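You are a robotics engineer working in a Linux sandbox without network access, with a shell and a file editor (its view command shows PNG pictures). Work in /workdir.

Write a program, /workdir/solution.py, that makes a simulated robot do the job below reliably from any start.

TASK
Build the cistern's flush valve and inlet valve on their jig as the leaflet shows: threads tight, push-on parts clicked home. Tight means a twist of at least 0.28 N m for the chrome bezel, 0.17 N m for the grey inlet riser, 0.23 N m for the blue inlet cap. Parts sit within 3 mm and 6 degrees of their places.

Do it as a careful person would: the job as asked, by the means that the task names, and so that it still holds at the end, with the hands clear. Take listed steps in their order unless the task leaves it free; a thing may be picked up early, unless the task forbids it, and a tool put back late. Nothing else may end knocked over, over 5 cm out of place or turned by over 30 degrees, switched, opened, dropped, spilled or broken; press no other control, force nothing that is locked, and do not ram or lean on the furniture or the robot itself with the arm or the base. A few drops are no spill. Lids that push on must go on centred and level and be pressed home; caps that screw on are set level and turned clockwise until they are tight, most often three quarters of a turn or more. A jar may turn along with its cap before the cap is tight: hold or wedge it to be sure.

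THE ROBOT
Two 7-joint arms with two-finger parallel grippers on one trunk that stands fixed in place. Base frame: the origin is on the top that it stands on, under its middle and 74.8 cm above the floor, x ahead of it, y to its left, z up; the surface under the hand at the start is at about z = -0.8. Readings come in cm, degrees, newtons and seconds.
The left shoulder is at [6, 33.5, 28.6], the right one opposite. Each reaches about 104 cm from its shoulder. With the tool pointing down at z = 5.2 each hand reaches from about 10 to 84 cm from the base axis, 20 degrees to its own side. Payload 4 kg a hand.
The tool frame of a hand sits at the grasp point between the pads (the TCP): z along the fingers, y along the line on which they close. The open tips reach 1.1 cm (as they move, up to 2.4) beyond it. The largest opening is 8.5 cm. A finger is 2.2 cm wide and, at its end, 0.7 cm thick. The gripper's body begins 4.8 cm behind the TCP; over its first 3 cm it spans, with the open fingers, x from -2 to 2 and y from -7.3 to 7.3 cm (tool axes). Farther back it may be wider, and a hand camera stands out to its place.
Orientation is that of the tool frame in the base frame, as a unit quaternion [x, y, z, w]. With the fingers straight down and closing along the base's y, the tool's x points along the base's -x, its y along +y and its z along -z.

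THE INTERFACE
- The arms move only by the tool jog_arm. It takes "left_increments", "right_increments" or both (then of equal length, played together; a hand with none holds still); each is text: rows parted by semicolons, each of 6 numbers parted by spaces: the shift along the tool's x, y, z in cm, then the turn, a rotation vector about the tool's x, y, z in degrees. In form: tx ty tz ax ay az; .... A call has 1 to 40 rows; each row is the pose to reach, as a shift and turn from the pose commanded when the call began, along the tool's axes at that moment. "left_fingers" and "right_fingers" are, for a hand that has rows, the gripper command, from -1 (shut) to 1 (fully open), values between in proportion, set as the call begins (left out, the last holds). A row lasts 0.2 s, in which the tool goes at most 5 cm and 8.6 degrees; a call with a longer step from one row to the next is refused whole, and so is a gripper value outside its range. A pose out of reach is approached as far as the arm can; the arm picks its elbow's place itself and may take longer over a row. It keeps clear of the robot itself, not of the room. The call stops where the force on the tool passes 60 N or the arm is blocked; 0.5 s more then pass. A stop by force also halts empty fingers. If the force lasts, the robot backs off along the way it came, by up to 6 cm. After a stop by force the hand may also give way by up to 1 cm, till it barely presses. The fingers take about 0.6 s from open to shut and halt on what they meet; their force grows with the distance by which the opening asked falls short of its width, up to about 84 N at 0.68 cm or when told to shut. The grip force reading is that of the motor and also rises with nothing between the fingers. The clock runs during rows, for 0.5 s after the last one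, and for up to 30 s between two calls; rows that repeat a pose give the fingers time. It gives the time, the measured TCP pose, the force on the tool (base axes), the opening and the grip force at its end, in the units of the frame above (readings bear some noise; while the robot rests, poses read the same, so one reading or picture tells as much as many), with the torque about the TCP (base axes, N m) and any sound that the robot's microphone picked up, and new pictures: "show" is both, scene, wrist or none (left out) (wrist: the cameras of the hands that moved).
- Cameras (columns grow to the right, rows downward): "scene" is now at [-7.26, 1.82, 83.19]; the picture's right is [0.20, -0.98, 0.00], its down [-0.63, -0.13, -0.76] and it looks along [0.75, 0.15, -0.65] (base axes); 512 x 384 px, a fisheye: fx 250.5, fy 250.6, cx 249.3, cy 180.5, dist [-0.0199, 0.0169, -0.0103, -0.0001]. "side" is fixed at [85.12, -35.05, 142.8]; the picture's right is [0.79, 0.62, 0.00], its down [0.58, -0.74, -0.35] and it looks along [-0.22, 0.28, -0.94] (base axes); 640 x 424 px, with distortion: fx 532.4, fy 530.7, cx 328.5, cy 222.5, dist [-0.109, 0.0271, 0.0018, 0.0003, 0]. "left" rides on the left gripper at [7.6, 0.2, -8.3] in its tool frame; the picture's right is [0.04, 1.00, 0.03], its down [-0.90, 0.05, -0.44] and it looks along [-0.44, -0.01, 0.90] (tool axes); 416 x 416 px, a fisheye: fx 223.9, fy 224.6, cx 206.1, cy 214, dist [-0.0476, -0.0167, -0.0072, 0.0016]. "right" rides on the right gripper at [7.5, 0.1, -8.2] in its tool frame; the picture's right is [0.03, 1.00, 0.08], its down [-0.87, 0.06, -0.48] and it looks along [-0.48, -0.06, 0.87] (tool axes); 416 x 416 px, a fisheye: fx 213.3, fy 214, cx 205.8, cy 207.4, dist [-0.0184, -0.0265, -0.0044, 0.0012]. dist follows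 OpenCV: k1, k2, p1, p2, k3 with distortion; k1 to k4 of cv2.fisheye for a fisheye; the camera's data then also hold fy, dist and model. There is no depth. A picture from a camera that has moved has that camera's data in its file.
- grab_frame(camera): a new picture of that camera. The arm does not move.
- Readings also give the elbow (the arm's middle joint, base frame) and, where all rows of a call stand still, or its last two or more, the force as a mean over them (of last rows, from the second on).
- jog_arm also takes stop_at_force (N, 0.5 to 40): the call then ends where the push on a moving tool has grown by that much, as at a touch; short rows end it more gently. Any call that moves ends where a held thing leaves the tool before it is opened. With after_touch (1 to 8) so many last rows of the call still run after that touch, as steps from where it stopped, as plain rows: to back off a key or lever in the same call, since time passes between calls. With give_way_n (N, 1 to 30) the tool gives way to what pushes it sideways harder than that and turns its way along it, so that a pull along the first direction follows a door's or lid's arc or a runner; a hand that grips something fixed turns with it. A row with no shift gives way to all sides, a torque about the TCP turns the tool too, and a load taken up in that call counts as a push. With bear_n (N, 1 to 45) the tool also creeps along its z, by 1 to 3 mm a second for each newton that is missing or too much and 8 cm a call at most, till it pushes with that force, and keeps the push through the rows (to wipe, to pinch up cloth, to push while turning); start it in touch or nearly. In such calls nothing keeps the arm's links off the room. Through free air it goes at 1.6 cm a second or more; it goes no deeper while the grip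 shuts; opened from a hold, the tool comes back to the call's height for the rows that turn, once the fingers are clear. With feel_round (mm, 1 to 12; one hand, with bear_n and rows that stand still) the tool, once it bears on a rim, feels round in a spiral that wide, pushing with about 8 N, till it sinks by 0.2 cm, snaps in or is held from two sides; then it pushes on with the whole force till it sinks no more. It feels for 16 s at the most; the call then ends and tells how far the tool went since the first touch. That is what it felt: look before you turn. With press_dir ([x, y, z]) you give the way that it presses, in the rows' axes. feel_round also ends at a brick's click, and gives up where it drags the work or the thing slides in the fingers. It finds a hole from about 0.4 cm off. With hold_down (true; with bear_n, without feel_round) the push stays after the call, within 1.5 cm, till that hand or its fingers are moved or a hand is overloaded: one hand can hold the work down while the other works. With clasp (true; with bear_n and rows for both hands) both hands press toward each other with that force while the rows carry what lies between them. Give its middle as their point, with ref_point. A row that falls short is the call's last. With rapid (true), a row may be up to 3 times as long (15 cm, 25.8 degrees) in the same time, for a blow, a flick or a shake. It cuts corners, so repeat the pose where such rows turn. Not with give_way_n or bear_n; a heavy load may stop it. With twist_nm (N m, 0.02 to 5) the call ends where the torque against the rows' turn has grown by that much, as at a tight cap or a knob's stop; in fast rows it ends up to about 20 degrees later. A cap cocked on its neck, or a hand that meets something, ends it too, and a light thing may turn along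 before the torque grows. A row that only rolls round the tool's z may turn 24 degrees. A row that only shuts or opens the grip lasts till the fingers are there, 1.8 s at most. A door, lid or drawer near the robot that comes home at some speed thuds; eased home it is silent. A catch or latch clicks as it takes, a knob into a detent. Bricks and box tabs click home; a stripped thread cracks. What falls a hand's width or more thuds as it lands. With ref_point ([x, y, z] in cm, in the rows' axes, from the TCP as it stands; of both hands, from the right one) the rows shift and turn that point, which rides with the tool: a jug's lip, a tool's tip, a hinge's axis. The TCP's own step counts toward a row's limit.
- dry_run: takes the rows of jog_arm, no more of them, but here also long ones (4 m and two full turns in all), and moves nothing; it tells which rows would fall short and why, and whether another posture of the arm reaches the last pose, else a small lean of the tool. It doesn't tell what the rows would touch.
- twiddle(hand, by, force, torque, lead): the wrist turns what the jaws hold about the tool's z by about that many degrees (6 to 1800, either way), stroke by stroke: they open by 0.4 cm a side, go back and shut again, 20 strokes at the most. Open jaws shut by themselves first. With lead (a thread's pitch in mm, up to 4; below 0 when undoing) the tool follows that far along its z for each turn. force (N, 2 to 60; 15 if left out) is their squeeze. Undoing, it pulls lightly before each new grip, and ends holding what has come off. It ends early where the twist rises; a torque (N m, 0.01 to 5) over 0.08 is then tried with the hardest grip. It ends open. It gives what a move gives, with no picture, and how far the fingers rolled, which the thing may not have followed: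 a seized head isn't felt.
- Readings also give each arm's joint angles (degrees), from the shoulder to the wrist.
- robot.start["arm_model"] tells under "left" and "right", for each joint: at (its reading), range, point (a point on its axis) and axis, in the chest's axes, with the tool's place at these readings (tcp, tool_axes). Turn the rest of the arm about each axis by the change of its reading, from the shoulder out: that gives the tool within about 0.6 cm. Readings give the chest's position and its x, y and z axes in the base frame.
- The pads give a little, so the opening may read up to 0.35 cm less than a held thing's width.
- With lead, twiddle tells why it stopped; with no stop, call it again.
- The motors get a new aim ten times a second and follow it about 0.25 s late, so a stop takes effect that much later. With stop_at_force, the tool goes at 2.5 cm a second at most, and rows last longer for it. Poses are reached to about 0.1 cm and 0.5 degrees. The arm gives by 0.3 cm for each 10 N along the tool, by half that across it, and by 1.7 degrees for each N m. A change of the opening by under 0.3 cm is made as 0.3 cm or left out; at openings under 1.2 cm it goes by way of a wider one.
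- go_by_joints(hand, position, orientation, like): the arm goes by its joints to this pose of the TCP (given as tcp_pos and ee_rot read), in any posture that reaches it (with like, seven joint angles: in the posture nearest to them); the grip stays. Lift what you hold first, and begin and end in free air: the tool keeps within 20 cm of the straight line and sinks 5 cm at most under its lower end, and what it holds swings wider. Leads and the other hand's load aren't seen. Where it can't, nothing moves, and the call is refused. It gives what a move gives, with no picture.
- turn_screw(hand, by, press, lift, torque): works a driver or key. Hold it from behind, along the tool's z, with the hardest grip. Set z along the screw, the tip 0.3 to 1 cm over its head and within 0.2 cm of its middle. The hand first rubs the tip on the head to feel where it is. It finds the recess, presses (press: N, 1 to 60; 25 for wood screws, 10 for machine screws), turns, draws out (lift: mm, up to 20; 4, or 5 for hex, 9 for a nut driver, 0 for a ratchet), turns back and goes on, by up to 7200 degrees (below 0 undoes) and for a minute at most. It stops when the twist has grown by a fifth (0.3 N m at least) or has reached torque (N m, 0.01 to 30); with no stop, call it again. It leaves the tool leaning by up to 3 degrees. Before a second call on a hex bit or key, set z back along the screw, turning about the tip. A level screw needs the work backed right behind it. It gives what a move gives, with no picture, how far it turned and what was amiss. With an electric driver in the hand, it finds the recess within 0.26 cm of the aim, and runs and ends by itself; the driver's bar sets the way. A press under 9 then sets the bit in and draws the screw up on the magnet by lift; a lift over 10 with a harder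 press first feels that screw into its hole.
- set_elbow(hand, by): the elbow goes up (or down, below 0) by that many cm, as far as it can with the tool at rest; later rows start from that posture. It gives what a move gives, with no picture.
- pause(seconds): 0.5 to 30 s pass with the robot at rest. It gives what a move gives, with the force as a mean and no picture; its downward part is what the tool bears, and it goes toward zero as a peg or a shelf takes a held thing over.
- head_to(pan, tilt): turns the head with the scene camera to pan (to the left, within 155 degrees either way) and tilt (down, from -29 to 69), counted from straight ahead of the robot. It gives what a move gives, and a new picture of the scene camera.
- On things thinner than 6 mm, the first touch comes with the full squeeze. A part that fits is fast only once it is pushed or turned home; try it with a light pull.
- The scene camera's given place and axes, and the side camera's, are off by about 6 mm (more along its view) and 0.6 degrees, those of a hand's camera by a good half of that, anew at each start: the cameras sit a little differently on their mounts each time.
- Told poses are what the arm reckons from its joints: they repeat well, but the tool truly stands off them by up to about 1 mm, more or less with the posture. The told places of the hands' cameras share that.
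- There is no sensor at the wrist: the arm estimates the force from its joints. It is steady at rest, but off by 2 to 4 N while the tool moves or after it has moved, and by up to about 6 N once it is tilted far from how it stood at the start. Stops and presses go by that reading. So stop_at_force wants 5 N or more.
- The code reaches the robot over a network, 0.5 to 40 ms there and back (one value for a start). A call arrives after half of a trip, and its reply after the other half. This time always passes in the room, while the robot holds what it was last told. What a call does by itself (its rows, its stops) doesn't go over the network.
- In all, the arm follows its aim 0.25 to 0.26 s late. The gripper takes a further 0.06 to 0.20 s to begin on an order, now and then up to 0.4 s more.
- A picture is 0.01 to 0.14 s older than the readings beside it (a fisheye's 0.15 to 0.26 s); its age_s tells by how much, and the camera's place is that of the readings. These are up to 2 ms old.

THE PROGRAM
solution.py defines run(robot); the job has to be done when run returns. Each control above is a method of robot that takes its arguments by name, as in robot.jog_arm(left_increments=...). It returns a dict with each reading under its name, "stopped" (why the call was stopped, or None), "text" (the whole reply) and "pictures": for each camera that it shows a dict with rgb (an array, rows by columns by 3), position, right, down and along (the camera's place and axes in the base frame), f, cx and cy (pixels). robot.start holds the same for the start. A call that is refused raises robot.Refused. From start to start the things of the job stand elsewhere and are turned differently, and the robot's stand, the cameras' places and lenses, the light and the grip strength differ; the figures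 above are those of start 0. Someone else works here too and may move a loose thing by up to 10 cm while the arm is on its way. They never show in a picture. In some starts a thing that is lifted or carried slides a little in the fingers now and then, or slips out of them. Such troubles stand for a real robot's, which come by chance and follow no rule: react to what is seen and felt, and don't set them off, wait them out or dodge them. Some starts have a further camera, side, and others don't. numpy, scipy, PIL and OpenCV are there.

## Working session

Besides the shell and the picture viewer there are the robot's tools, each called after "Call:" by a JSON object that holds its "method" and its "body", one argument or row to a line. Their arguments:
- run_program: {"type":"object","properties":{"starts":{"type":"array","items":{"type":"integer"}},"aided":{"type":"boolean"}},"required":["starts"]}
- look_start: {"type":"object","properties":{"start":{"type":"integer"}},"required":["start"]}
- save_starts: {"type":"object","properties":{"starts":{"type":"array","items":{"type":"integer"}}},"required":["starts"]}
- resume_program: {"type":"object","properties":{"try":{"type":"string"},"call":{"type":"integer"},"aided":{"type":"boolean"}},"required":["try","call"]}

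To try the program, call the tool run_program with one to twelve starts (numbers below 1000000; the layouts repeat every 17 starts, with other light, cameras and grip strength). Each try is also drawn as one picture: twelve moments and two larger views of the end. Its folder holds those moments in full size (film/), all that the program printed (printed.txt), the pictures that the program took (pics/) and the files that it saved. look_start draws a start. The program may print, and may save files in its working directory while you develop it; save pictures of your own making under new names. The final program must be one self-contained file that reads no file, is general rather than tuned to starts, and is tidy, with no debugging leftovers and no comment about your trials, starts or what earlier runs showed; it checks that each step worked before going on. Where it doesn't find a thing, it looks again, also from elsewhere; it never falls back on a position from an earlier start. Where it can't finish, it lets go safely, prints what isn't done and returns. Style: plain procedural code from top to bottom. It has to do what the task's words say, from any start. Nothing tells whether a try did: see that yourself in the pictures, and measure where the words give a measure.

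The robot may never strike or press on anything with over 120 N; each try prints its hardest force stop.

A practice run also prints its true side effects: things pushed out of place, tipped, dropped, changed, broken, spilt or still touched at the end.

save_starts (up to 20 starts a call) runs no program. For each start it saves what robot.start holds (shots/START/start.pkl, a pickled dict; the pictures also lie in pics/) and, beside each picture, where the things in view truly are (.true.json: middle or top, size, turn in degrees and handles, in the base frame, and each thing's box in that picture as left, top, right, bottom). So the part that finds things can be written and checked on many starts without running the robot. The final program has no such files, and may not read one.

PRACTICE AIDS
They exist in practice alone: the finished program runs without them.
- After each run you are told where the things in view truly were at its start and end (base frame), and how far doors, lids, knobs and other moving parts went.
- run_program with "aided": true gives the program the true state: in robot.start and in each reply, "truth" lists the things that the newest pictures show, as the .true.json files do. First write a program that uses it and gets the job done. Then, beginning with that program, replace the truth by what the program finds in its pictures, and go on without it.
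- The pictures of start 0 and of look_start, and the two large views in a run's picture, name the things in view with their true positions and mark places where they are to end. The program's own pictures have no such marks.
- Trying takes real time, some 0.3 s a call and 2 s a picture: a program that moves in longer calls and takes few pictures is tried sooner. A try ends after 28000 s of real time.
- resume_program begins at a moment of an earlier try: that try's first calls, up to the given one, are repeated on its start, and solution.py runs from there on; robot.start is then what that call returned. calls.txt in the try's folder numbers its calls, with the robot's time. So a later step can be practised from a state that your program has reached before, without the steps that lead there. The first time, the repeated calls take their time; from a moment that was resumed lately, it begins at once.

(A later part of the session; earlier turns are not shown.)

View /tmp/t.png

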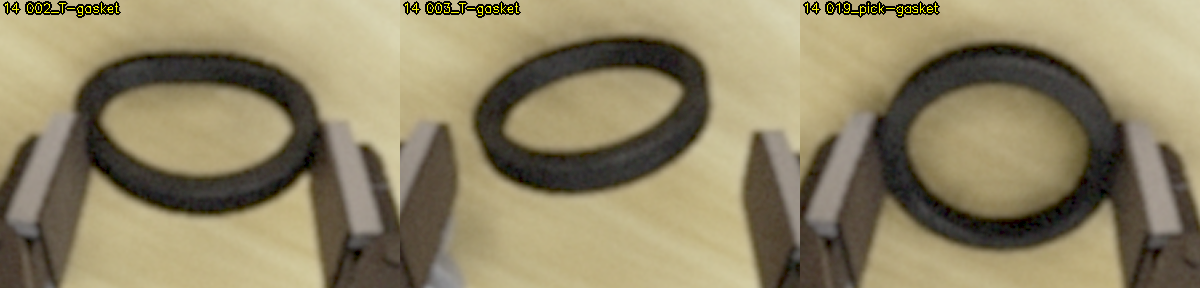

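```bash
cd /workdir/dev; ls -la; wc -l p*.py e7.py e8.py dbg.py; cat p0_head.py p0b_shapes.py p1_arm.py
```

```text
total 400
drwxr-xr-x 2 agent agent  4096 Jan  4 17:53 .
drwxr-xr-x 8 agent agent  4096 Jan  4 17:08 ..
-rw-r--r-- 1 agent agent  1544 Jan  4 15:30 base0.py
-rw-r--r-- 1 agent agent  3205 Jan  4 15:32 base1.py
-rw-r--r-- 1 agent agent   309 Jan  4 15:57 cal005.pkl
-rw-r--r-- 1 agent agent  2468 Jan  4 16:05 cal007.pkl
-rw-r--r-- 1 agent agent  3587 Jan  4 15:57 cal_t.py
-rw-r--r-- 1 agent agent  2746 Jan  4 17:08 dbg.py
-rw-r--r-- 1 agent agent   739 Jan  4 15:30 e1.py
-rw-r--r-- 1 agent agent  1334 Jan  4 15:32 e2.py
-rw-r--r-- 1 agent agent  3581 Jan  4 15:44 e3.py
-rw-r--r-- 1 agent agent   909 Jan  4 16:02 e4.py
-rw-r--r-- 1 agent agent  6613 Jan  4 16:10 e5.py
-rw-r--r-- 1 agent agent   479 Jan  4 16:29 e6.py
-rw-r--r-- 1 agent agent  3914 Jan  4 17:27 e7.py
-rw-r--r-- 1 agent agent  1875 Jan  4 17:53 e8.py
-rw-r--r-- 1 agent agent  2486 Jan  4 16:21 jig007.pkl
-rw-r--r-- 1 agent agent   132 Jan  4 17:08 mk.sh
-rw-r--r-- 1 agent agent   837 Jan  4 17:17 mkres.py
-rw-r--r-- 1 agent agent  4581 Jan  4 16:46 off.py
-rw-r--r-- 1 agent agent  2157 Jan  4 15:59 p0_head.py
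-rw-r--r-- 1 agent agent  2118 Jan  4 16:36 p0b_shapes.py
-rw-r--r-- 1 agent agent  3180 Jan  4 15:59 p1_arm.py
-rw-r--r-- 1 agent agent  9589 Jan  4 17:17 p2_motion.py
-rw-r--r-- 1 agent agent 12355 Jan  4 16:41 p3_see.py
-rw-r--r-- 1 agent agent 11887 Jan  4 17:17 p4_room.py
-rw-r--r-- 1 agent agent 11757 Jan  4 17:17 p5_parts.py
-rw-r--r-- 1 agent agent 10866 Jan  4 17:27 p6_plan.py
-rw-r--r-- 1 agent agent  6262 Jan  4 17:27 p7_handle.py
-rw-r--r-- 1 agent agent  1117 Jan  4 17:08 p8_mount.py
-rw-r--r-- 1 agent agent   319 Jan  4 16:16 show.py
-rw-r--r-- 1 agent agent  1043 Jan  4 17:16 sv.py
-rw-r--r-- 1 agent agent   563 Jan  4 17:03 t_map.py
-rw-r--r-- 1 agent agent   876 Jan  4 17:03 t_plan.py
-rw-r--r-- 1 agent agent   674 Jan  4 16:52 t_search.py
-rw-r--r-- 1 agent agent   605 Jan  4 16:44 t_show.py
-rw-r--r-- 1 agent agent  1736 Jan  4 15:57 vt.py
-rw-r--r-- 1 agent agent  5293 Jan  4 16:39 w0.pkl
-rw-r--r-- 1 agent agent  5293 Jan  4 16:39 w1.pkl
-rw-r--r-- 1 agent agent  5293 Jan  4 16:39 w10.pkl
-rw-r--r-- 1 agent agent  5293 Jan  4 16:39 w13.pkl
-rw-r--r-- 1 agent agent  5293 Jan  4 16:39 w14.pkl
-rw-r--r-- 1 agent agent  5293 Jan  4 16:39 w15.pkl
-rw-r--r-- 1 agent agent  5293 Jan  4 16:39 w16.pkl
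-rw-r--r-- 1 agent agent  5293 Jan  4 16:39 w2.pkl
-rw-r--r-- 1 agent agent  5293 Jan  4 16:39 w4.pkl
-rw-r--r-- 1 agent agent  5293 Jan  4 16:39 w5.pkl
-rw-r--r-- 1 agent agent  5293 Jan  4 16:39 w7.pkl
-rw-r--r-- 1 agent agent  5293 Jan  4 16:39 w8.pkl
-rw-r--r-- 1 agent agent  7557 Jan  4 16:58 wp0.pkl
-rw-r--r-- 1 agent agent  7557 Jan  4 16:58 wp1.pkl
-rw-r--r-- 1 agent agent  7557 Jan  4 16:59 wp10.pkl
-rw-r--r-- 1 agent agent  7557 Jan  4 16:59 wp13.pkl
-rw-r--r-- 1 agent agent  7557 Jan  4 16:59 wp14.pkl
-rw-r--r-- 1 agent agent  7557 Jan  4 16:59 wp15.pkl
-rw-r--r-- 1 agent agent  7557 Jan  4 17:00 wp16.pkl
-rw-r--r-- 1 agent agent  7557 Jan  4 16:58 wp2.pkl
-rw-r--r-- 1 agent agent  7557 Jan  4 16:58 wp4.pkl
-rw-r--r-- 1 agent agent  7557 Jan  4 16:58 wp5.pkl
-rw-r--r-- 1 agent agent  7557 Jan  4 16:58 wp7.pkl
-rw-r--r-- 1 agent agent  7557 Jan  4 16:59 wp8.pkl
-rw-r--r-- 1 agent agent   668 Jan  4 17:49 zt.py
   81 p0_head.py
   46 p0b_shapes.py
   65 p1_arm.py
  230 p2_motion.py
  242 p3_see.py
  236 p4_room.py
  236 p5_parts.py
  218 p6_plan.py
  144 p7_handle.py
   21 p8_mount.py
   54 e7.py
   21 e8.py
   42 dbg.py
 1636 total
"""Builds the cistern's flush valve and inlet valve on their jig.

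Lengths are in cm, angles in degrees, forces in N, all in the robot's base frame.
"""
import itertools

import cv2
import numpy as np
from scipy import ndimage
from scipy.spatial.transform import Rotation

HANDS = ("left", "right")
UP = np.array([0.0, 0.0, 1.0])

# What the program knows at the moment: robot, last readings, cameras, bench, jig, parts.
world = {}


class Trouble(Exception):
    """A step did not work."""


# ---------------------------------------------------------------- geometry

def unit(v):
    return v / (np.linalg.norm(v, axis=-1, keepdims=True) + 1e-12)


def wrap(angle):
    return (angle + 180.0) % 360.0 - 180.0


def about(axis, angle):
    """Rotation matrix, or a stack of them, about the axis 'x', 'y' or 'z'."""
    vector = np.eye(3)["xyz".index(axis)]
    return Rotation.from_rotvec(np.multiply.outer(angle, vector), degrees=True).as_matrix()


def turned(vector):
    return Rotation.from_rotvec(vector, degrees=True).as_matrix()


def turn_of(matrix):
    return Rotation.from_matrix(matrix).as_rotvec(degrees=True)


def angle_between(a, b):
    return np.degrees(np.arctan2(np.linalg.norm(np.cross(a, b)), np.dot(a, b)))


def swing(a, b):
    """The smallest rotation that takes direction a to direction b."""
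    pivot = np.cross(a, b)
    if np.linalg.norm(pivot) < 1e-9:
        pivot = np.cross(a, [0.6, 0.8, 0.0])
    return turned(unit(pivot) * angle_between(a, b))


def bearing(v):
    return np.degrees(np.arctan2(v[1], v[0]))


def level(angle):
    """The level direction with this bearing."""
    return np.array([np.cos(np.radians(angle)), np.sin(np.radians(angle)), 0.0])


def tool_axes(heading, lean=0.0):
    """Fingers down, the camera's side toward heading; a lean tips the fingers toward it."""
    return about("z", heading) @ np.diag([1.0, -1.0, -1.0]) @ about("y", lean)


def tip_reach(width):
    """How far the finger tips reach beyond the TCP at this opening."""
    return 2.45 - 5.715 * (1.0 - np.sqrt(1.0 - ((width / 2 - 0.55) / 5.715) ** 2))


def other(hand):
    return "left" if hand == "right" else "right"


# ---------------------------------------------------------------- the things' shapes

# Each part as a stack of rings from its foot up: (low, high, inner radius, outer radius).
# All things share one size factor, which is measured on the jig.
RINGS = {
    "gasket": [(0, 0.7, 2.2, 2.87)],
    "seat": [(0, 3.0, 1.0, 1.75), (3.0, 3.8, 1.0, 2.9), (3.8, 4.4, 2.08, 2.4)],
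    "seal": [(0, 0.7, 1.05, 1.97)],
    "tube": [(0, 1.6, 0.65, 0.95), (1.6, 1.9, 0.65, 1.7), (1.9, 10.4, 0.65, 0.95)],
    "float": [(0, 3.6, 1.1, 2.1)],
    "tower": [(0, 10.0, 2.5, 2.9), (10.0, 10.6, 1.05, 2.9), (10.6, 11.6, 1.05, 1.8)],
    "bezel": [(0, 1.0, 1.85, 2.33), (1.0, 1.3, 0.42, 2.33), (1.3, 1.6, 0.42, 2.7), (1.6, 2.2, 2.38, 2.7)],
    "ring": [(0, 1.5, 1.07, 2.25)],
    "button": [(0, 2.5, 0, 0.32), (2.5, 5.0, 0, 1.0)],
    "riser": [(0, 1.2, 0.7, 1.0), (1.2, 2.2, 0.7, 1.52), (2.2, 5.6, 0.7, 1.0), (5.6, 6.1, 0.7, 1.52),
              (6.1, 13.2, 0.7, 1.0)],
    "cup": [(0, 4.0, 1.2, 2.6)],
    "filter": [(0, 1.8, 0, 0.62), (1.8, 2.7, 0, 1.0), (2.7, 3.3, 0, 0.26)],
    "diaphragm": [(0, 0.9, 0.4, 1.0)],
    "cap": [(0, 2.8, 1.1, 1.7), (2.8, 3.3, 0, 1.7)],
}

# The jig in its own frame: x from the flush boss to the inlet boss, y toward the leaflet.
# Rings are (x, y, low, high, inner, outer), boxes (x, y, low, high, half length, half width).
FLUSH_X, INLET_X = -4.5, 5.0
JIG = {"rings": [(FLUSH_X, 0, 0.8, 3.33, 1.85, 2.98), (FLUSH_X, 0, 3.33, 3.77, 1.85, 2.07),
                 (INLET_X, 0, 0.8, 3.33, 1.13, 1.87)],
       "boxes": [(0, 0, 0, 0.8, 9.0, 4.9)]}
RACK = {"rings": [], "boxes": [(0, 0, 0, 3.25, 6.35, 2.3), (0, 0, 0, 0.2, 8.7, 1.1)]}
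SHEET = {"rings": [], "boxes": [(0, 15.2, -0.3, 0, 21.0, 15.2)]}
# The fully open fingers' pads as the camera sees them, along the tool's y, z and x.
PADS = {"rings": [], "boxes": [(side * 4.64, -0.87, -1.1, 1.07, 0.29, 1.71) for side in (-1, 1)]}


def shape(name):
    return np.array(RINGS[name], float) * world["scale"]


def length(name):
    return shape(name)[-1, 1]


def body_of(name):
    return {"rings": [(0, 0) + ring for ring in RINGS[name]], "boxes": []}


# ---------------------------------------------------------------- the arms' kinematics

def measure_arm(hand):
    """Link lengths, side offsets and joint senses, from the arm model turned back to zero."""
    start = world["robot"].start
    model = start["arm_model"][hand]
    turn, shift, points, axes = np.eye(3), np.array(start["chest position"], float), [], []
    for at, point, axis in zip(model["at"], np.array(model["point"]), np.array(model["axis"])):
        points.append(turn @ point + shift)
        axes.append(turn @ axis)
        turn = turn @ turned(-at * unit(axis))
        shift = points[-1] - turn @ point
    tcp = turn @ model["tcp"] + shift
    return {"shoulder": np.array([points[0][0], points[0][1], points[1][2]]),
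            "upper": np.array([0.0, points[2][1] - points[0][1], points[3][2] - points[1][2]]),
            "fore": np.array([0.0, points[4][1] - points[2][1], points[5][2] - points[3][2]]),
            "hand": tcp[2] - points[5][2],
            "sense": np.sign(np.sum(axes, axis=1)),
            "tool": np.round(turn @ np.array(model["tool_axes"]).T),
            "range": np.array(model["range"])}


def forward(hand, joints):
    """Elbow, wrist, TCP and tool axes for rows of joint angles."""
    arm = world["arms"][hand]
    q = (np.atleast_2d(joints) * arm["sense"]).T
    turn = about("z", q[0]) @ about("y", q[1])
    elbow = arm["shoulder"] + turn @ arm["upper"]
    turn = turn @ about("z", q[2]) @ about("y", q[3])
    wrist = elbow + turn @ arm["fore"]
    turn = turn @ about("z", q[4]) @ about("y", q[5]) @ about("z", q[6]) @ arm["tool"]
    return elbow, wrist, wrist + arm["hand"] * turn[:, :, 2], turn


def inverse(hand, position, axes, swivel=0.0):
    """Joint angles with the elbow up that give this pose with room to move, or None."""
    arm = world["arms"][hand]
    upper, fore = arm["upper"], arm["fore"]
    d = position - arm["hand"] * axes[:, 2] - arm["shoulder"]
    a = 2 * upper[2] * fore[2]
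    b = 2 * upper[1] * fore[2] * np.sin(np.radians(swivel))
    c = d @ d - upper @ upper - fore @ fore - 2 * upper[1] * fore[1] * np.cos(np.radians(swivel))
    if abs(c) >= np.hypot(a, b):
        return None
    bend = np.degrees(np.arctan2(b, a) + np.arccos(c / np.hypot(a, b)))
    elbow = about("z", swivel) @ about("y", bend)
    v = upper + elbow @ fore
    out = np.hypot(d[0], d[1])
    if out < abs(v[1]) + 6.0:
        return None
    pan = bearing(d) - np.degrees(np.arcsin(v[1] / out))
    lift = np.degrees(np.arctan2(np.sqrt(out ** 2 - v[1] ** 2), d[2]) - np.arctan2(v[0], v[2]))
    m = (about("z", pan) @ about("y", lift) @ elbow).T @ axes @ arm["tool"].T
    roll = bearing(m[:, 2])
    pitch = np.degrees(np.arccos(np.clip(m[2, 2], -1, 1)))
    spin = bearing([-m[2, 0], m[2, 1]])
    if abs(roll) > 110:
        roll, pitch, spin = wrap(roll + 180), -pitch, wrap(spin + 180)
    q = np.array([wrap(pan), lift, swivel, bend, roll, pitch, spin]) * arm["sense"]
    spare = np.array([[50, 50], [10, 10], [10, 10], [16, 4], [10, 10], [6, 6], [12, 12]])
    if np.any(q < arm["range"][:, 0] + spare[:, 0]) or np.any(q > arm["range"][:, 1] - spare[:, 1]):
        return None
    return q
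```

```bash
cd /workdir/dev; cat p2_motion.py
```

```text
# ---------------------------------------------------------------- keeping clear of things

def hand_balls(width):
    """Balls (x, y, z, radius) in the tool frame that stand for fingers, gripper and cameras."""
    half, tip = width / 2, tip_reach(width)
    balls = [(8.3, 0, -10, 2.3), (5.3, 0, -11.5, 1.3), (-4.2, 0, -10, 2.6), (0, 0, -6.8, 2.0),
             (0, 0, -11.5, 3.9), (0, 0, -17, 4.7), (0, 0, -22, 4.7), (0, 0, -27, 4.9), (6.2, 0, -16, 2.5)]
    for s in (-1, 1):
        balls += [(x, s * (half + 0.37), tip - 0.37, 0.37) for x in (-0.75, -0.25, 0.25, 0.75)]
        balls += [(x, s * (half + 0.55), tip - back, 0.6) for x in (-0.55, 0.55) for back in (1.1, 1.9, 2.7)]
        balls += [(0, s * (half + 0.8), tip - 3.6, 1.1), (0, s * (half + 1.4), tip - 5.2, 1.7),
                  (0, s * (half / 2 + 3.4), -5.5, 1.9), (0, s * 5.5, -7.5, 2.0),
                  (0, s * 2.2, -6.8, 2.0), (6.2, s * 3.0, -16, 2.5)]
    return np.array(balls, float)


def part_balls(name, foot, axis):
    """Small balls all over a part's skin."""
    points = [radius * level(angle) + z * UP for low, high, _, radius in shape(name)
              for z in np.linspace(low, high, int((high - low) / 2.5) + 2) for angle in range(0, 360, 45)]
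    return np.c_[foot + np.array(points) @ swing(UP, axis).T, np.full(len(points), 0.2)]


def placed(balls, position, axes):
    """Tool-frame balls in the base frame, for one pose or a stack of poses."""
    centres = balls[:, :3] @ np.swapaxes(axes, -1, -2) + np.asarray(position)[..., None, :]
    radii = np.broadcast_to(balls[:, 3:], centres.shape[:-1] + (1,))
    return np.concatenate([centres, radii], axis=-1).reshape(-1, 4)


def limb_balls(hand, joints):
    elbow, wrist, _, _ = forward(hand, joints)
    shoulder = world["arms"][hand]["shoulder"]
    centres = np.vstack([elbow + s * (end - elbow) for end in (shoulder, wrist) for s in np.linspace(0, 1, 6)])
    return np.c_[centres, np.full(len(centres), 5.8)]


def block(centre, axes, half):
    return np.array(centre, float), axes, np.array(half, float), False


def drum(start, end, radius):
    start, end = np.array(start, float), np.array(end, float)
    half = np.array([radius, radius, np.linalg.norm(end - start) / 2])
    return (start + end) / 2, swing(UP, unit(end - start)), half, True


def part_solids(name, foot, axis, margin=0.0):
    return [drum(foot + low * axis, foot + high * axis, radius + margin) for low, high, _, radius in shape(name)]


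def parked(hand):
    """The posture in which an arm stands up over its own base, clear of the other arm and of the walls."""
    return np.array([-15.0 if hand == "left" else 15.0, 0, 0, 45, 0, 105, 0]) * world["arms"][hand]["sense"]


def obstacles(hand, ignore=(), mate_joints=None):
    """All that this hand has to keep clear of, but for the bench top. The other arm counts as parked."""
    solids = [drum([0, 0, -2], [0, 0, 17], 6.5), drum([-4, 0, 10], [-24, 0, 85], 6.0)]
    solids += world["fixtures"]
    for name, part in world["parts"].items():
        if name not in ignore:
            solids += part_solids(name, part["foot"], part["axis"], 0.15)
    mate = other(hand)
    shoulder = world["arms"][mate]["shoulder"]
    elbow, wrist, tcp, _ = forward(mate, parked(mate) if mate_joints is None else mate_joints)
    solids += [drum(shoulder * [1, 1, 0] - UP, shoulder, 6.0), drum(shoulder, elbow[0], 6.5),
               drum(elbow[0], wrist[0], 7.0), drum(wrist[0], tcp[0], 9.0),
               block(shoulder * [1, 1, 0], np.eye(3), [5.5, 5.5, 1.0])]
    return solids


def gaps(balls, solids):
    """The distance of each ball from each solid, a row for each solid."""
    rows = []
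    for centre, axes, half, is_round in solids:
        local = np.abs((balls[:, :3] - centre) @ axes)
        if is_round:
            local[:, 0], local[:, 1] = np.hypot(local[:, 0], local[:, 1]), 0.0
        over = local - half
        rows.append(np.linalg.norm(np.maximum(over, 0), axis=1) + np.minimum(over.max(axis=1), 0))
    return np.array(rows) - balls[:, 3]


def over_bench(balls):
    return (balls[:, 2] - balls[:, 3]).min() - world["bench"]


def arm_gaps(hand, joints, solids):
    """How near arm, hand and load come in these postures to each of the solids, and to the bench."""
    _, _, tcp, axes = forward(hand, joints)
    own = hand_balls(opening(hand))
    load = world["held"].get(hand)
    if load:
        own = np.vstack([own, part_balls(load["name"], load["foot"], load["axis"])])
    balls = np.vstack([placed(own, tcp, axes), limb_balls(hand, joints)])
    return np.r_[gaps(balls, solids).min(axis=1), over_bench(balls)]


# ---------------------------------------------------------------- moving

def note(reply):
    """Keeps the readings of a reply; a part that has left the hand is trouble."""
    world["now"] = reply
    if "left the tool" in (reply["stopped"] or "") and world["held"]:
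        raise Trouble("the part slipped out of the fingers")
    return reply


def pose_of(hand):
    now = world["now"]
    return np.array(now[hand + "_tcp_pos"], float), Rotation.from_quat(now[hand + "_ee_rot"]).as_matrix()


def joints_of(hand):
    return np.array(world["now"][hand + "_joint angles"], float)


def force_on(hand):
    return np.array(world["now"][hand + "_contact_force"], float)


def opening(hand):
    return world["now"][hand + "_width"]


def wait(seconds=0.5):
    return note(world["robot"].pause(seconds=seconds))


def play(hand, rows, width=None, **options):
    """Plays rows of shifts and turns that are given in base axes."""
    axes = pose_of(hand)[1]
    rows = np.asarray(rows, float)
    rows = np.c_[rows[:, :3] @ axes, rows[:, 3:] @ axes]
    options[hand + "_increments"] = "; ".join(" ".join("%.4f" % v for v in row) for row in rows)
    if width is not None:
        options[hand + "_fingers"] = float(np.clip(width / 4.25 - 1, -1, 1))
    try:
        return note(world["robot"].jog_arm(**options))
    except world["robot"].Refused as refusal:
        raise Trouble("a move was refused: %s" % refusal)


def shift(hand, by, turn=(0, 0, 0), step=3.0, hold=0, **options):
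    """A straight move, in rows of at most step cm, with so many still rows at its end."""
    count = int(np.clip(np.ceil(max(np.linalg.norm(by) / step, np.linalg.norm(turn) / 6.0)), 1, 40 - hold))
    share = np.r_[np.arange(1, count + 1) / count, np.ones(hold)]
    return play(hand, np.outer(share, np.r_[by, turn]), **options)


def glide(hand, position, axes=None, **options):
    """A straight move to a pose."""
    here, facing = pose_of(hand)
    turn = np.zeros(3) if axes is None else turn_of(axes @ facing.T)
    return shift(hand, position - here, turn, **options)


def set_fingers(hand, width):
    return play(hand, np.zeros((2, 6)), width=width)


def go_joints(hand, goal):
    """Goes along the straight line in joint space, in pieces."""
    start = joints_of(hand)
    pieces = int(np.abs(goal - start)[:6].max() // 50) + 1
    for piece in range(1, pieces + 1):
        joints = start + (goal - start) * piece / pieces
        _, _, tcp, axes = forward(hand, joints)
        try:
            reply = note(world["robot"].go_by_joints(
                hand=hand, position=tcp[0].tolist(), like=joints.tolist(),
                orientation=Rotation.from_matrix(axes[0]).as_quat().tolist()))
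        except world["robot"].Refused as refusal:
            raise Trouble("a way by the joints was refused: %s" % refusal)
        if reply["stopped"]:
            raise Trouble("the arm was stopped on its way: %s" % reply["stopped"])


def raised(hand, joints, height):
    """The posture that holds the tool as it is, but at least this high; drawn in if need be."""
    _, _, tcp, axes = forward(hand, joints)
    if tcp[0, 2] >= height:
        return joints
    arm = world["arms"][hand]
    inward = unit((arm["shoulder"] - tcp[0]) * [1, 1, 0])
    for draw in (0, 3, 6, 10, 15, 20):
        spot = np.r_[tcp[0, :2], height] + draw * inward
        posture = inverse(hand, spot, axes[0], joints[2] * arm["sense"][2])
        if posture is not None:
            return posture
    return None


def route(hand, goal):
    """Takes the arm to a posture by the lowest way that stays clear of everything known."""
    start = joints_of(hand)
    solids = obstacles(hand, mate_joints=joints_of(other(hand)))
    wanted = np.minimum(2.5, arm_gaps(hand, [start, goal], solids) - 0.25)
    least_lack, best_way = np.inf, None
    for height in (-10, 12, 18, 24, 30, 36, 42, 50):
        way = [start, raised(hand, start, height), raised(hand, goal, height), goal]
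        if any(stop is None for stop in way):
            continue
        samples = np.vstack([np.linspace(a, b, int(np.abs(b - a).max() / 2.0) + 2) for a, b in zip(way, way[1:])])
        room = arm_gaps(hand, samples, solids)
        if np.all(room >= np.minimum(wanted, 0.6)) and (wanted - room).max() < least_lack:
            least_lack, best_way = (wanted - room).max(), way
        if least_lack <= 0:
            break
    if best_way is None:
        raise Trouble("there is no clear way for the %s arm" % hand)
    for a, b in zip(best_way, best_way[1:]):
        if np.abs(b - a).max() > 0.2:
            go_joints(hand, b)


def park(hand):
    if np.abs(joints_of(hand) - parked(hand)).max() > 5:
        route(hand, parked(hand))


def travel(hand, position, axes, swivel=0.0):
    goal = inverse(hand, position, axes, swivel)
    if goal is None:
        raise Trouble("the %s hand does not reach %s" % (hand, np.round(position, 1)))
    park(other(hand))
    route(hand, goal)
```

```bash
cd /workdir/dev; cat p6_plan.py
```

```text
# ---------------------------------------------------------------- planning grips

# The leaflet's steps in their order: each part's boss, and the height of its foot once it is home.
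HOMES = {
    "gasket": (FLUSH_X, 3.33), "seat": (FLUSH_X, 1.3), "seal": (FLUSH_X, 5.1), "tube": (FLUSH_X, 4.2),
    "float": (FLUSH_X, 6.1), "tower": (FLUSH_X, 5.1), "bezel": (FLUSH_X, 15.7), "ring": (FLUSH_X, 17.3),
    "button": (FLUSH_X, 14.8), "riser": (INLET_X, 2.13), "cup": (INLET_X, 8.23), "filter": (INLET_X, 13.53),
    "diaphragm": (INLET_X, 16.23), "cap": (INLET_X, 14.33),
}

# The radius at which a part is gripped, the height of the finger tips in a grip along its axis, the height of
# the pads' middle in any other grip, and by how much the opening asked falls short of its width.
GRIPS = {
    "gasket": (2.87, 0, 0.4, 0.3), "seat": (2.9, 3.05, 3.4, 1), "seal": (1.97, 0, 0.4, 0.3),
    "tube": (0.95, 6.0, 5.8, 1), "float": (2.1, 2.3, 2.0, 1), "tower": (2.9, 6.8, 6.8, 1),
    "bezel": (2.7, 0.6, 1.75, 1), "ring": (2.25, 0.7, 1.0, 1), "button": (1.0, 4.1, 3.75, 1),
    "riser": (1.0, 10.5, 9.0, 1), "cup": (2.6, 1.5, 2.2, 1), "filter": (1.0, 1.9, 2.25, 1),
    "diaphragm": (1.0, 0, 0.45, 0.3), "cap": (1.7, 1.0, 1.8, 1),
}

RUBBER = ("gasket", "seal", "diaphragm")

# The least gap that the hand keeps from other things.
ROOM = 0.15


def home_of(name):
    boss, height = HOMES[name]
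    return {"foot": from_body(world["jig"], [boss, 0, height]), "axis": UP}


def loose_parts():
    return [name for name in world["parts"] if name not in world["mounted"]]


def heights_of(name, part):
    """The heights of the part's lowest and highest points."""
    rings, axis = shape(name), part["axis"]
    centres, spread = part["foot"][2] + rings[:, :2] * axis[2], rings[:, 3:] * np.hypot(axis[0], axis[1])
    return (centres - spread).min(), (centres + spread).max()


def in_tool(part, position, axes):
    return {"foot": (part["foot"] - position) @ axes, "axis": part["axis"] @ axes}


def grip_positions(name, part, axes):
    """Where the TCP can grip the part with the tool in these axes, each with the part's width there.

    The pads' lowest corners stay just clear of the ground. A lying part may also be taken shallower or by its stem.
    """
    radius, tips, middle = np.array(GRIPS[name][:3]) * world["scale"]
    if part["axis"] @ axes[:, 2] < -0.999:
        return [(part["foot"] + (tips + tip_reach(2 * radius)) * part["axis"], 2 * radius)]
    holds, found = [(radius, middle, 9.0)], []
    floor = heights_of(name, part)[0] + (0.0 if name in RUBBER else 0.17)
    if abs(part["axis"][2]) < 0.9:
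        _, high, _, stem = shape(name)[0]
        holds += [(stem, 0.4 * high, 9.0)] * (name in ("button", "filter")) + [(radius, middle, 0.3)]
    for radius, along, deepest in holds:
        touch = part["foot"] + along * part["axis"]
        bite = min(deepest, touch[2] - floor - (radius + 1.15) * abs(axes[2, 1]))
        across = min(1.1, bite / (2 * abs(axes[2, 0]) + 1e-6))
        depth = min(1.3, (bite - across * abs(axes[2, 0])) / -axes[2, 2])
        if bite > 0.25:
            offset = [np.sign(axes[2, 0]) * (1.1 - across), 0, depth - tip_reach(2 * radius)]
            found.append((touch + axes @ offset, 2 * radius))
    return found


def stroke(hand, position, axes, rise, width, solids):
    """A straight way down to a pose, with the fingers as far round a thing of this width as there is room.

    Its score grows with the room and falls with lean and awkward joints. None if it cannot be gone.
    """
    low = inverse(hand, position, axes)
    high = None if low is None else inverse(hand, position + rise * UP, axes)
    if high is None or np.abs(high - low).max() > 20 + 3 * rise:
        return None
    limbs = limb_balls(hand, [low, high])
    limb_gap = min(gaps(limbs, solids).min(), over_bench(limbs)) - 1.0
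    if limb_gap < ROOM:
        return None
    solids = [solid for solid in solids if np.linalg.norm(solid[0] - position) < 32 + np.linalg.norm(solid[2])]
    spots, best = position + np.outer(np.linspace(0, rise, int(rise) + 2), UP), None
    for side in (0.9, 0.4):
        balls = placed(np.vstack([hand_balls(width), hand_balls(width + 2 * side)]), spots, axes)
        gap = min(gaps(balls, solids).min(), limb_gap, over_bench(balls[balls[:, 3] > 1]))
        score = min(gap, 0.4) + min(gap, 1.0) + 0.1 * min(gap, 4.0) + 0.6 * side - 3 * axes[2, 2] - (low[6] / 220) ** 4
        score -= 0.5 * np.exp(-(low[5] / 20) ** 2) + 0.5 * np.exp(-(high[3] / 35) ** 2)
        if gap >= ROOM and over_bench(balls) > -0.1 and (best is None or score > best["score"]):
            best = {"hand": hand, "position": position, "axes": axes, "rise": rise, "width": width + 2 * side,
                    "score": score}
        if gap > 0.7:
            break
    return best


def ways_to_hold(load, tilt):
    """Tool axes all round the vertical that hold the load with its axis so far from upright."""
    now = tool_axes(0) @ load["axis"]
    wanted = level(bearing(now)) * np.sin(np.radians(tilt)) + UP * np.cos(np.radians(tilt))
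    return about("z", np.arange(0, 360, 15)) @ swing(now, wanted) @ tool_axes(0)


def entry_height(name):
    """How far above its home the part's foot is level with the top of all that is built on its boss before it."""
    boss, home = HOMES[name]
    earlier = list(HOMES)[:list(HOMES).index(name)]
    tops = [HOMES[n][1] + RINGS[n][-1][1] for n in earlier if HOMES[n][0] == boss]
    return (max(tops + [ring[3] for ring in JIG["rings"] if ring[0] == boss]) - home) * world["scale"]


def plan_mounting(hand, load):
    """The best stroke that takes the load down to its home, or None."""
    name = load["name"]
    foot = home_of(name)["foot"]
    solids = [solid for solid in obstacles(hand, [name]) if np.linalg.norm((solid[0] - foot)[:2]) > 1]
    strokes = [stroke(hand, foot - axes @ load["foot"], axes, entry_height(name) + 2.0, load["width"], solids)
               for axes in ways_to_hold(load, 0)]
    return max(filter(None, strokes), key=score_of, default=None)


def free_spots(name):
    """The roomiest spots of the bench that both hands reach from above."""
    grid = plane_grid((35, 0), 30, 1.0, world["bench"] + 1.0)
    balls = np.c_[grid.reshape(-1, 3), np.zeros(grid.size // 3)]
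    bosses = [from_body(world["jig"], [x, 0, 0]) for x in (FLUSH_X, INLET_X)]
    solids = obstacles("left", [name]) + [drum(boss, boss + UP, 7.0) for boss in bosses]
    room = np.min([gaps(balls + [0, 0, up, 0], solids) for up in (0, 2.5)], axis=(0, 1)).reshape(grid.shape[:2])
    room = np.minimum(room, (np.array([63, 40]) - np.abs((grid - world["jig"][0]) @ world["jig"][1])[..., :2]).min(axis=2) - 5)
    out = np.array([np.linalg.norm((grid - arm["shoulder"])[..., :2], axis=2) for arm in world["arms"].values()])
    score = (np.minimum(room, 9) + 0.1 * room - out.max(axis=0) / 30) * (out.min(axis=0) > 26) * (out.max(axis=0) < 66)
    return [grid[peak].astype(float) for peak in peaks(score * (room > 4), 3, 5)]


def plan_setting_down(hand, load, tilt, spots):
    """The best stroke that sets the load down at this tilt on the first spot that allows it, or None."""
    name = load["name"]
    solids = obstacles(hand, [name])
    for spot in spots:
        strokes = [stroke(hand, resting(name, spot, axes @ load["axis"]) - axes @ load["foot"], axes, 7.0, load["width"], solids)
                   for axes in ways_to_hold(load, tilt) if axes[2, 2] < -0.25]
        if any(strokes):
            return max(filter(None, strokes), key=score_of)
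    return None


def grips(name, leans, rolls=(0,)):
    """The strokes with these leans that grip a loose part, the best first."""
    part, found = world["parts"][name], []
    standing = abs(part["axis"][2]) > 0.9
    headings = range(0, 360, 10) if standing else bearing(part["axis"]) + np.array([0, 180])
    low, high = heights_of(name, part)
    for hand in HANDS:
        solids = obstacles(hand, [name])
        for heading, lean, roll in itertools.product(headings, leans, [0] if standing else rolls):
            axes = turned(roll * part["axis"]) @ tool_axes(heading, lean)
            for rank, (position, width) in enumerate(grip_positions(name, part, axes)):
                grip = stroke(hand, position, axes, 3.0 + min(high - low, 4.5), width, solids)
                if grip:
                    load = dict(in_tool(part, position, axes), name=name, width=width)
                    found.append(dict(grip, load=load, score=grip["score"] - abs(roll) / 30 - 0.7 * rank))
                    break
    return sorted(found, key=score_of, reverse=True)


def plan_direct(name):
    """The best grip from straight above with which the part can go on to its home, or None."""
    if world["parts"][name]["axis"][2] < 0.9:
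        return None
    found, plans = grips(name, [0]), []
    for hand in HANDS:
        grip = next((grip for grip in found if grip["hand"] == hand), None)
        mounting = grip and plan_mounting(hand, grip["load"])
        if mounting:
            plans.append(dict(grip, score=grip["score"] + mounting["score"]))
    return max(plans, key=score_of, default=None)


def plan_transfer(name):
    """A grip with which the part can be stood on a free spot, or failing that laid there. Or None."""
    spots = free_spots(name)
    found = grips(name, (0, 15, 25, 35, 45, 55, 65, -15, -25, -35, -45), (0, -15, 15, -30, 30))
    for tilt in (0, LYING[name]) if name in LYING else (0,):
        plans, tried = [], set()
        for grip in found:
            kind = (grip["hand"],) + tuple(np.round(grip["load"]["axis"], 2))
            if kind not in tried and len(plans) < 4:
                tried.add(kind)
                down = plan_setting_down(grip["hand"], grip["load"], tilt, spots)
                if down:
                    plans.append(dict(grip, tilt=tilt, score=grip["score"] + down["score"]))
        if plans:
            return max(plans, key=score_of)
    return None


def parts_on(name):
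    """The loose parts that stand on this one or hang over it."""
    solids = part_solids(name, world["parts"][name]["foot"], world["parts"][name]["axis"])
    drops = -np.outer(np.arange(0, 6, 0.3), UP)
    return [n for n in loose_parts() if n != name and gaps(placed(
        part_balls(n, world["parts"][n]["foot"], world["parts"][n]["axis"]), drops, np.eye(3)), solids).min() < -0.3]


def gets_hemmed_in(name):
    """Whether what is built before this part's turn will keep the hands from it."""
    present = world["parts"]
    earlier = list(HOMES)[:list(HOMES).index(name)]
    if not any(np.linalg.norm((present[name]["foot"] - home_of(n)["foot"])[:2]) < 14 for n in earlier):
        return False
    world["parts"] = {**present, **{n: home_of(n) for n in earlier}}
    hemmed_in = not grips(name, [0])
    world["parts"] = present
    return hemmed_in
```

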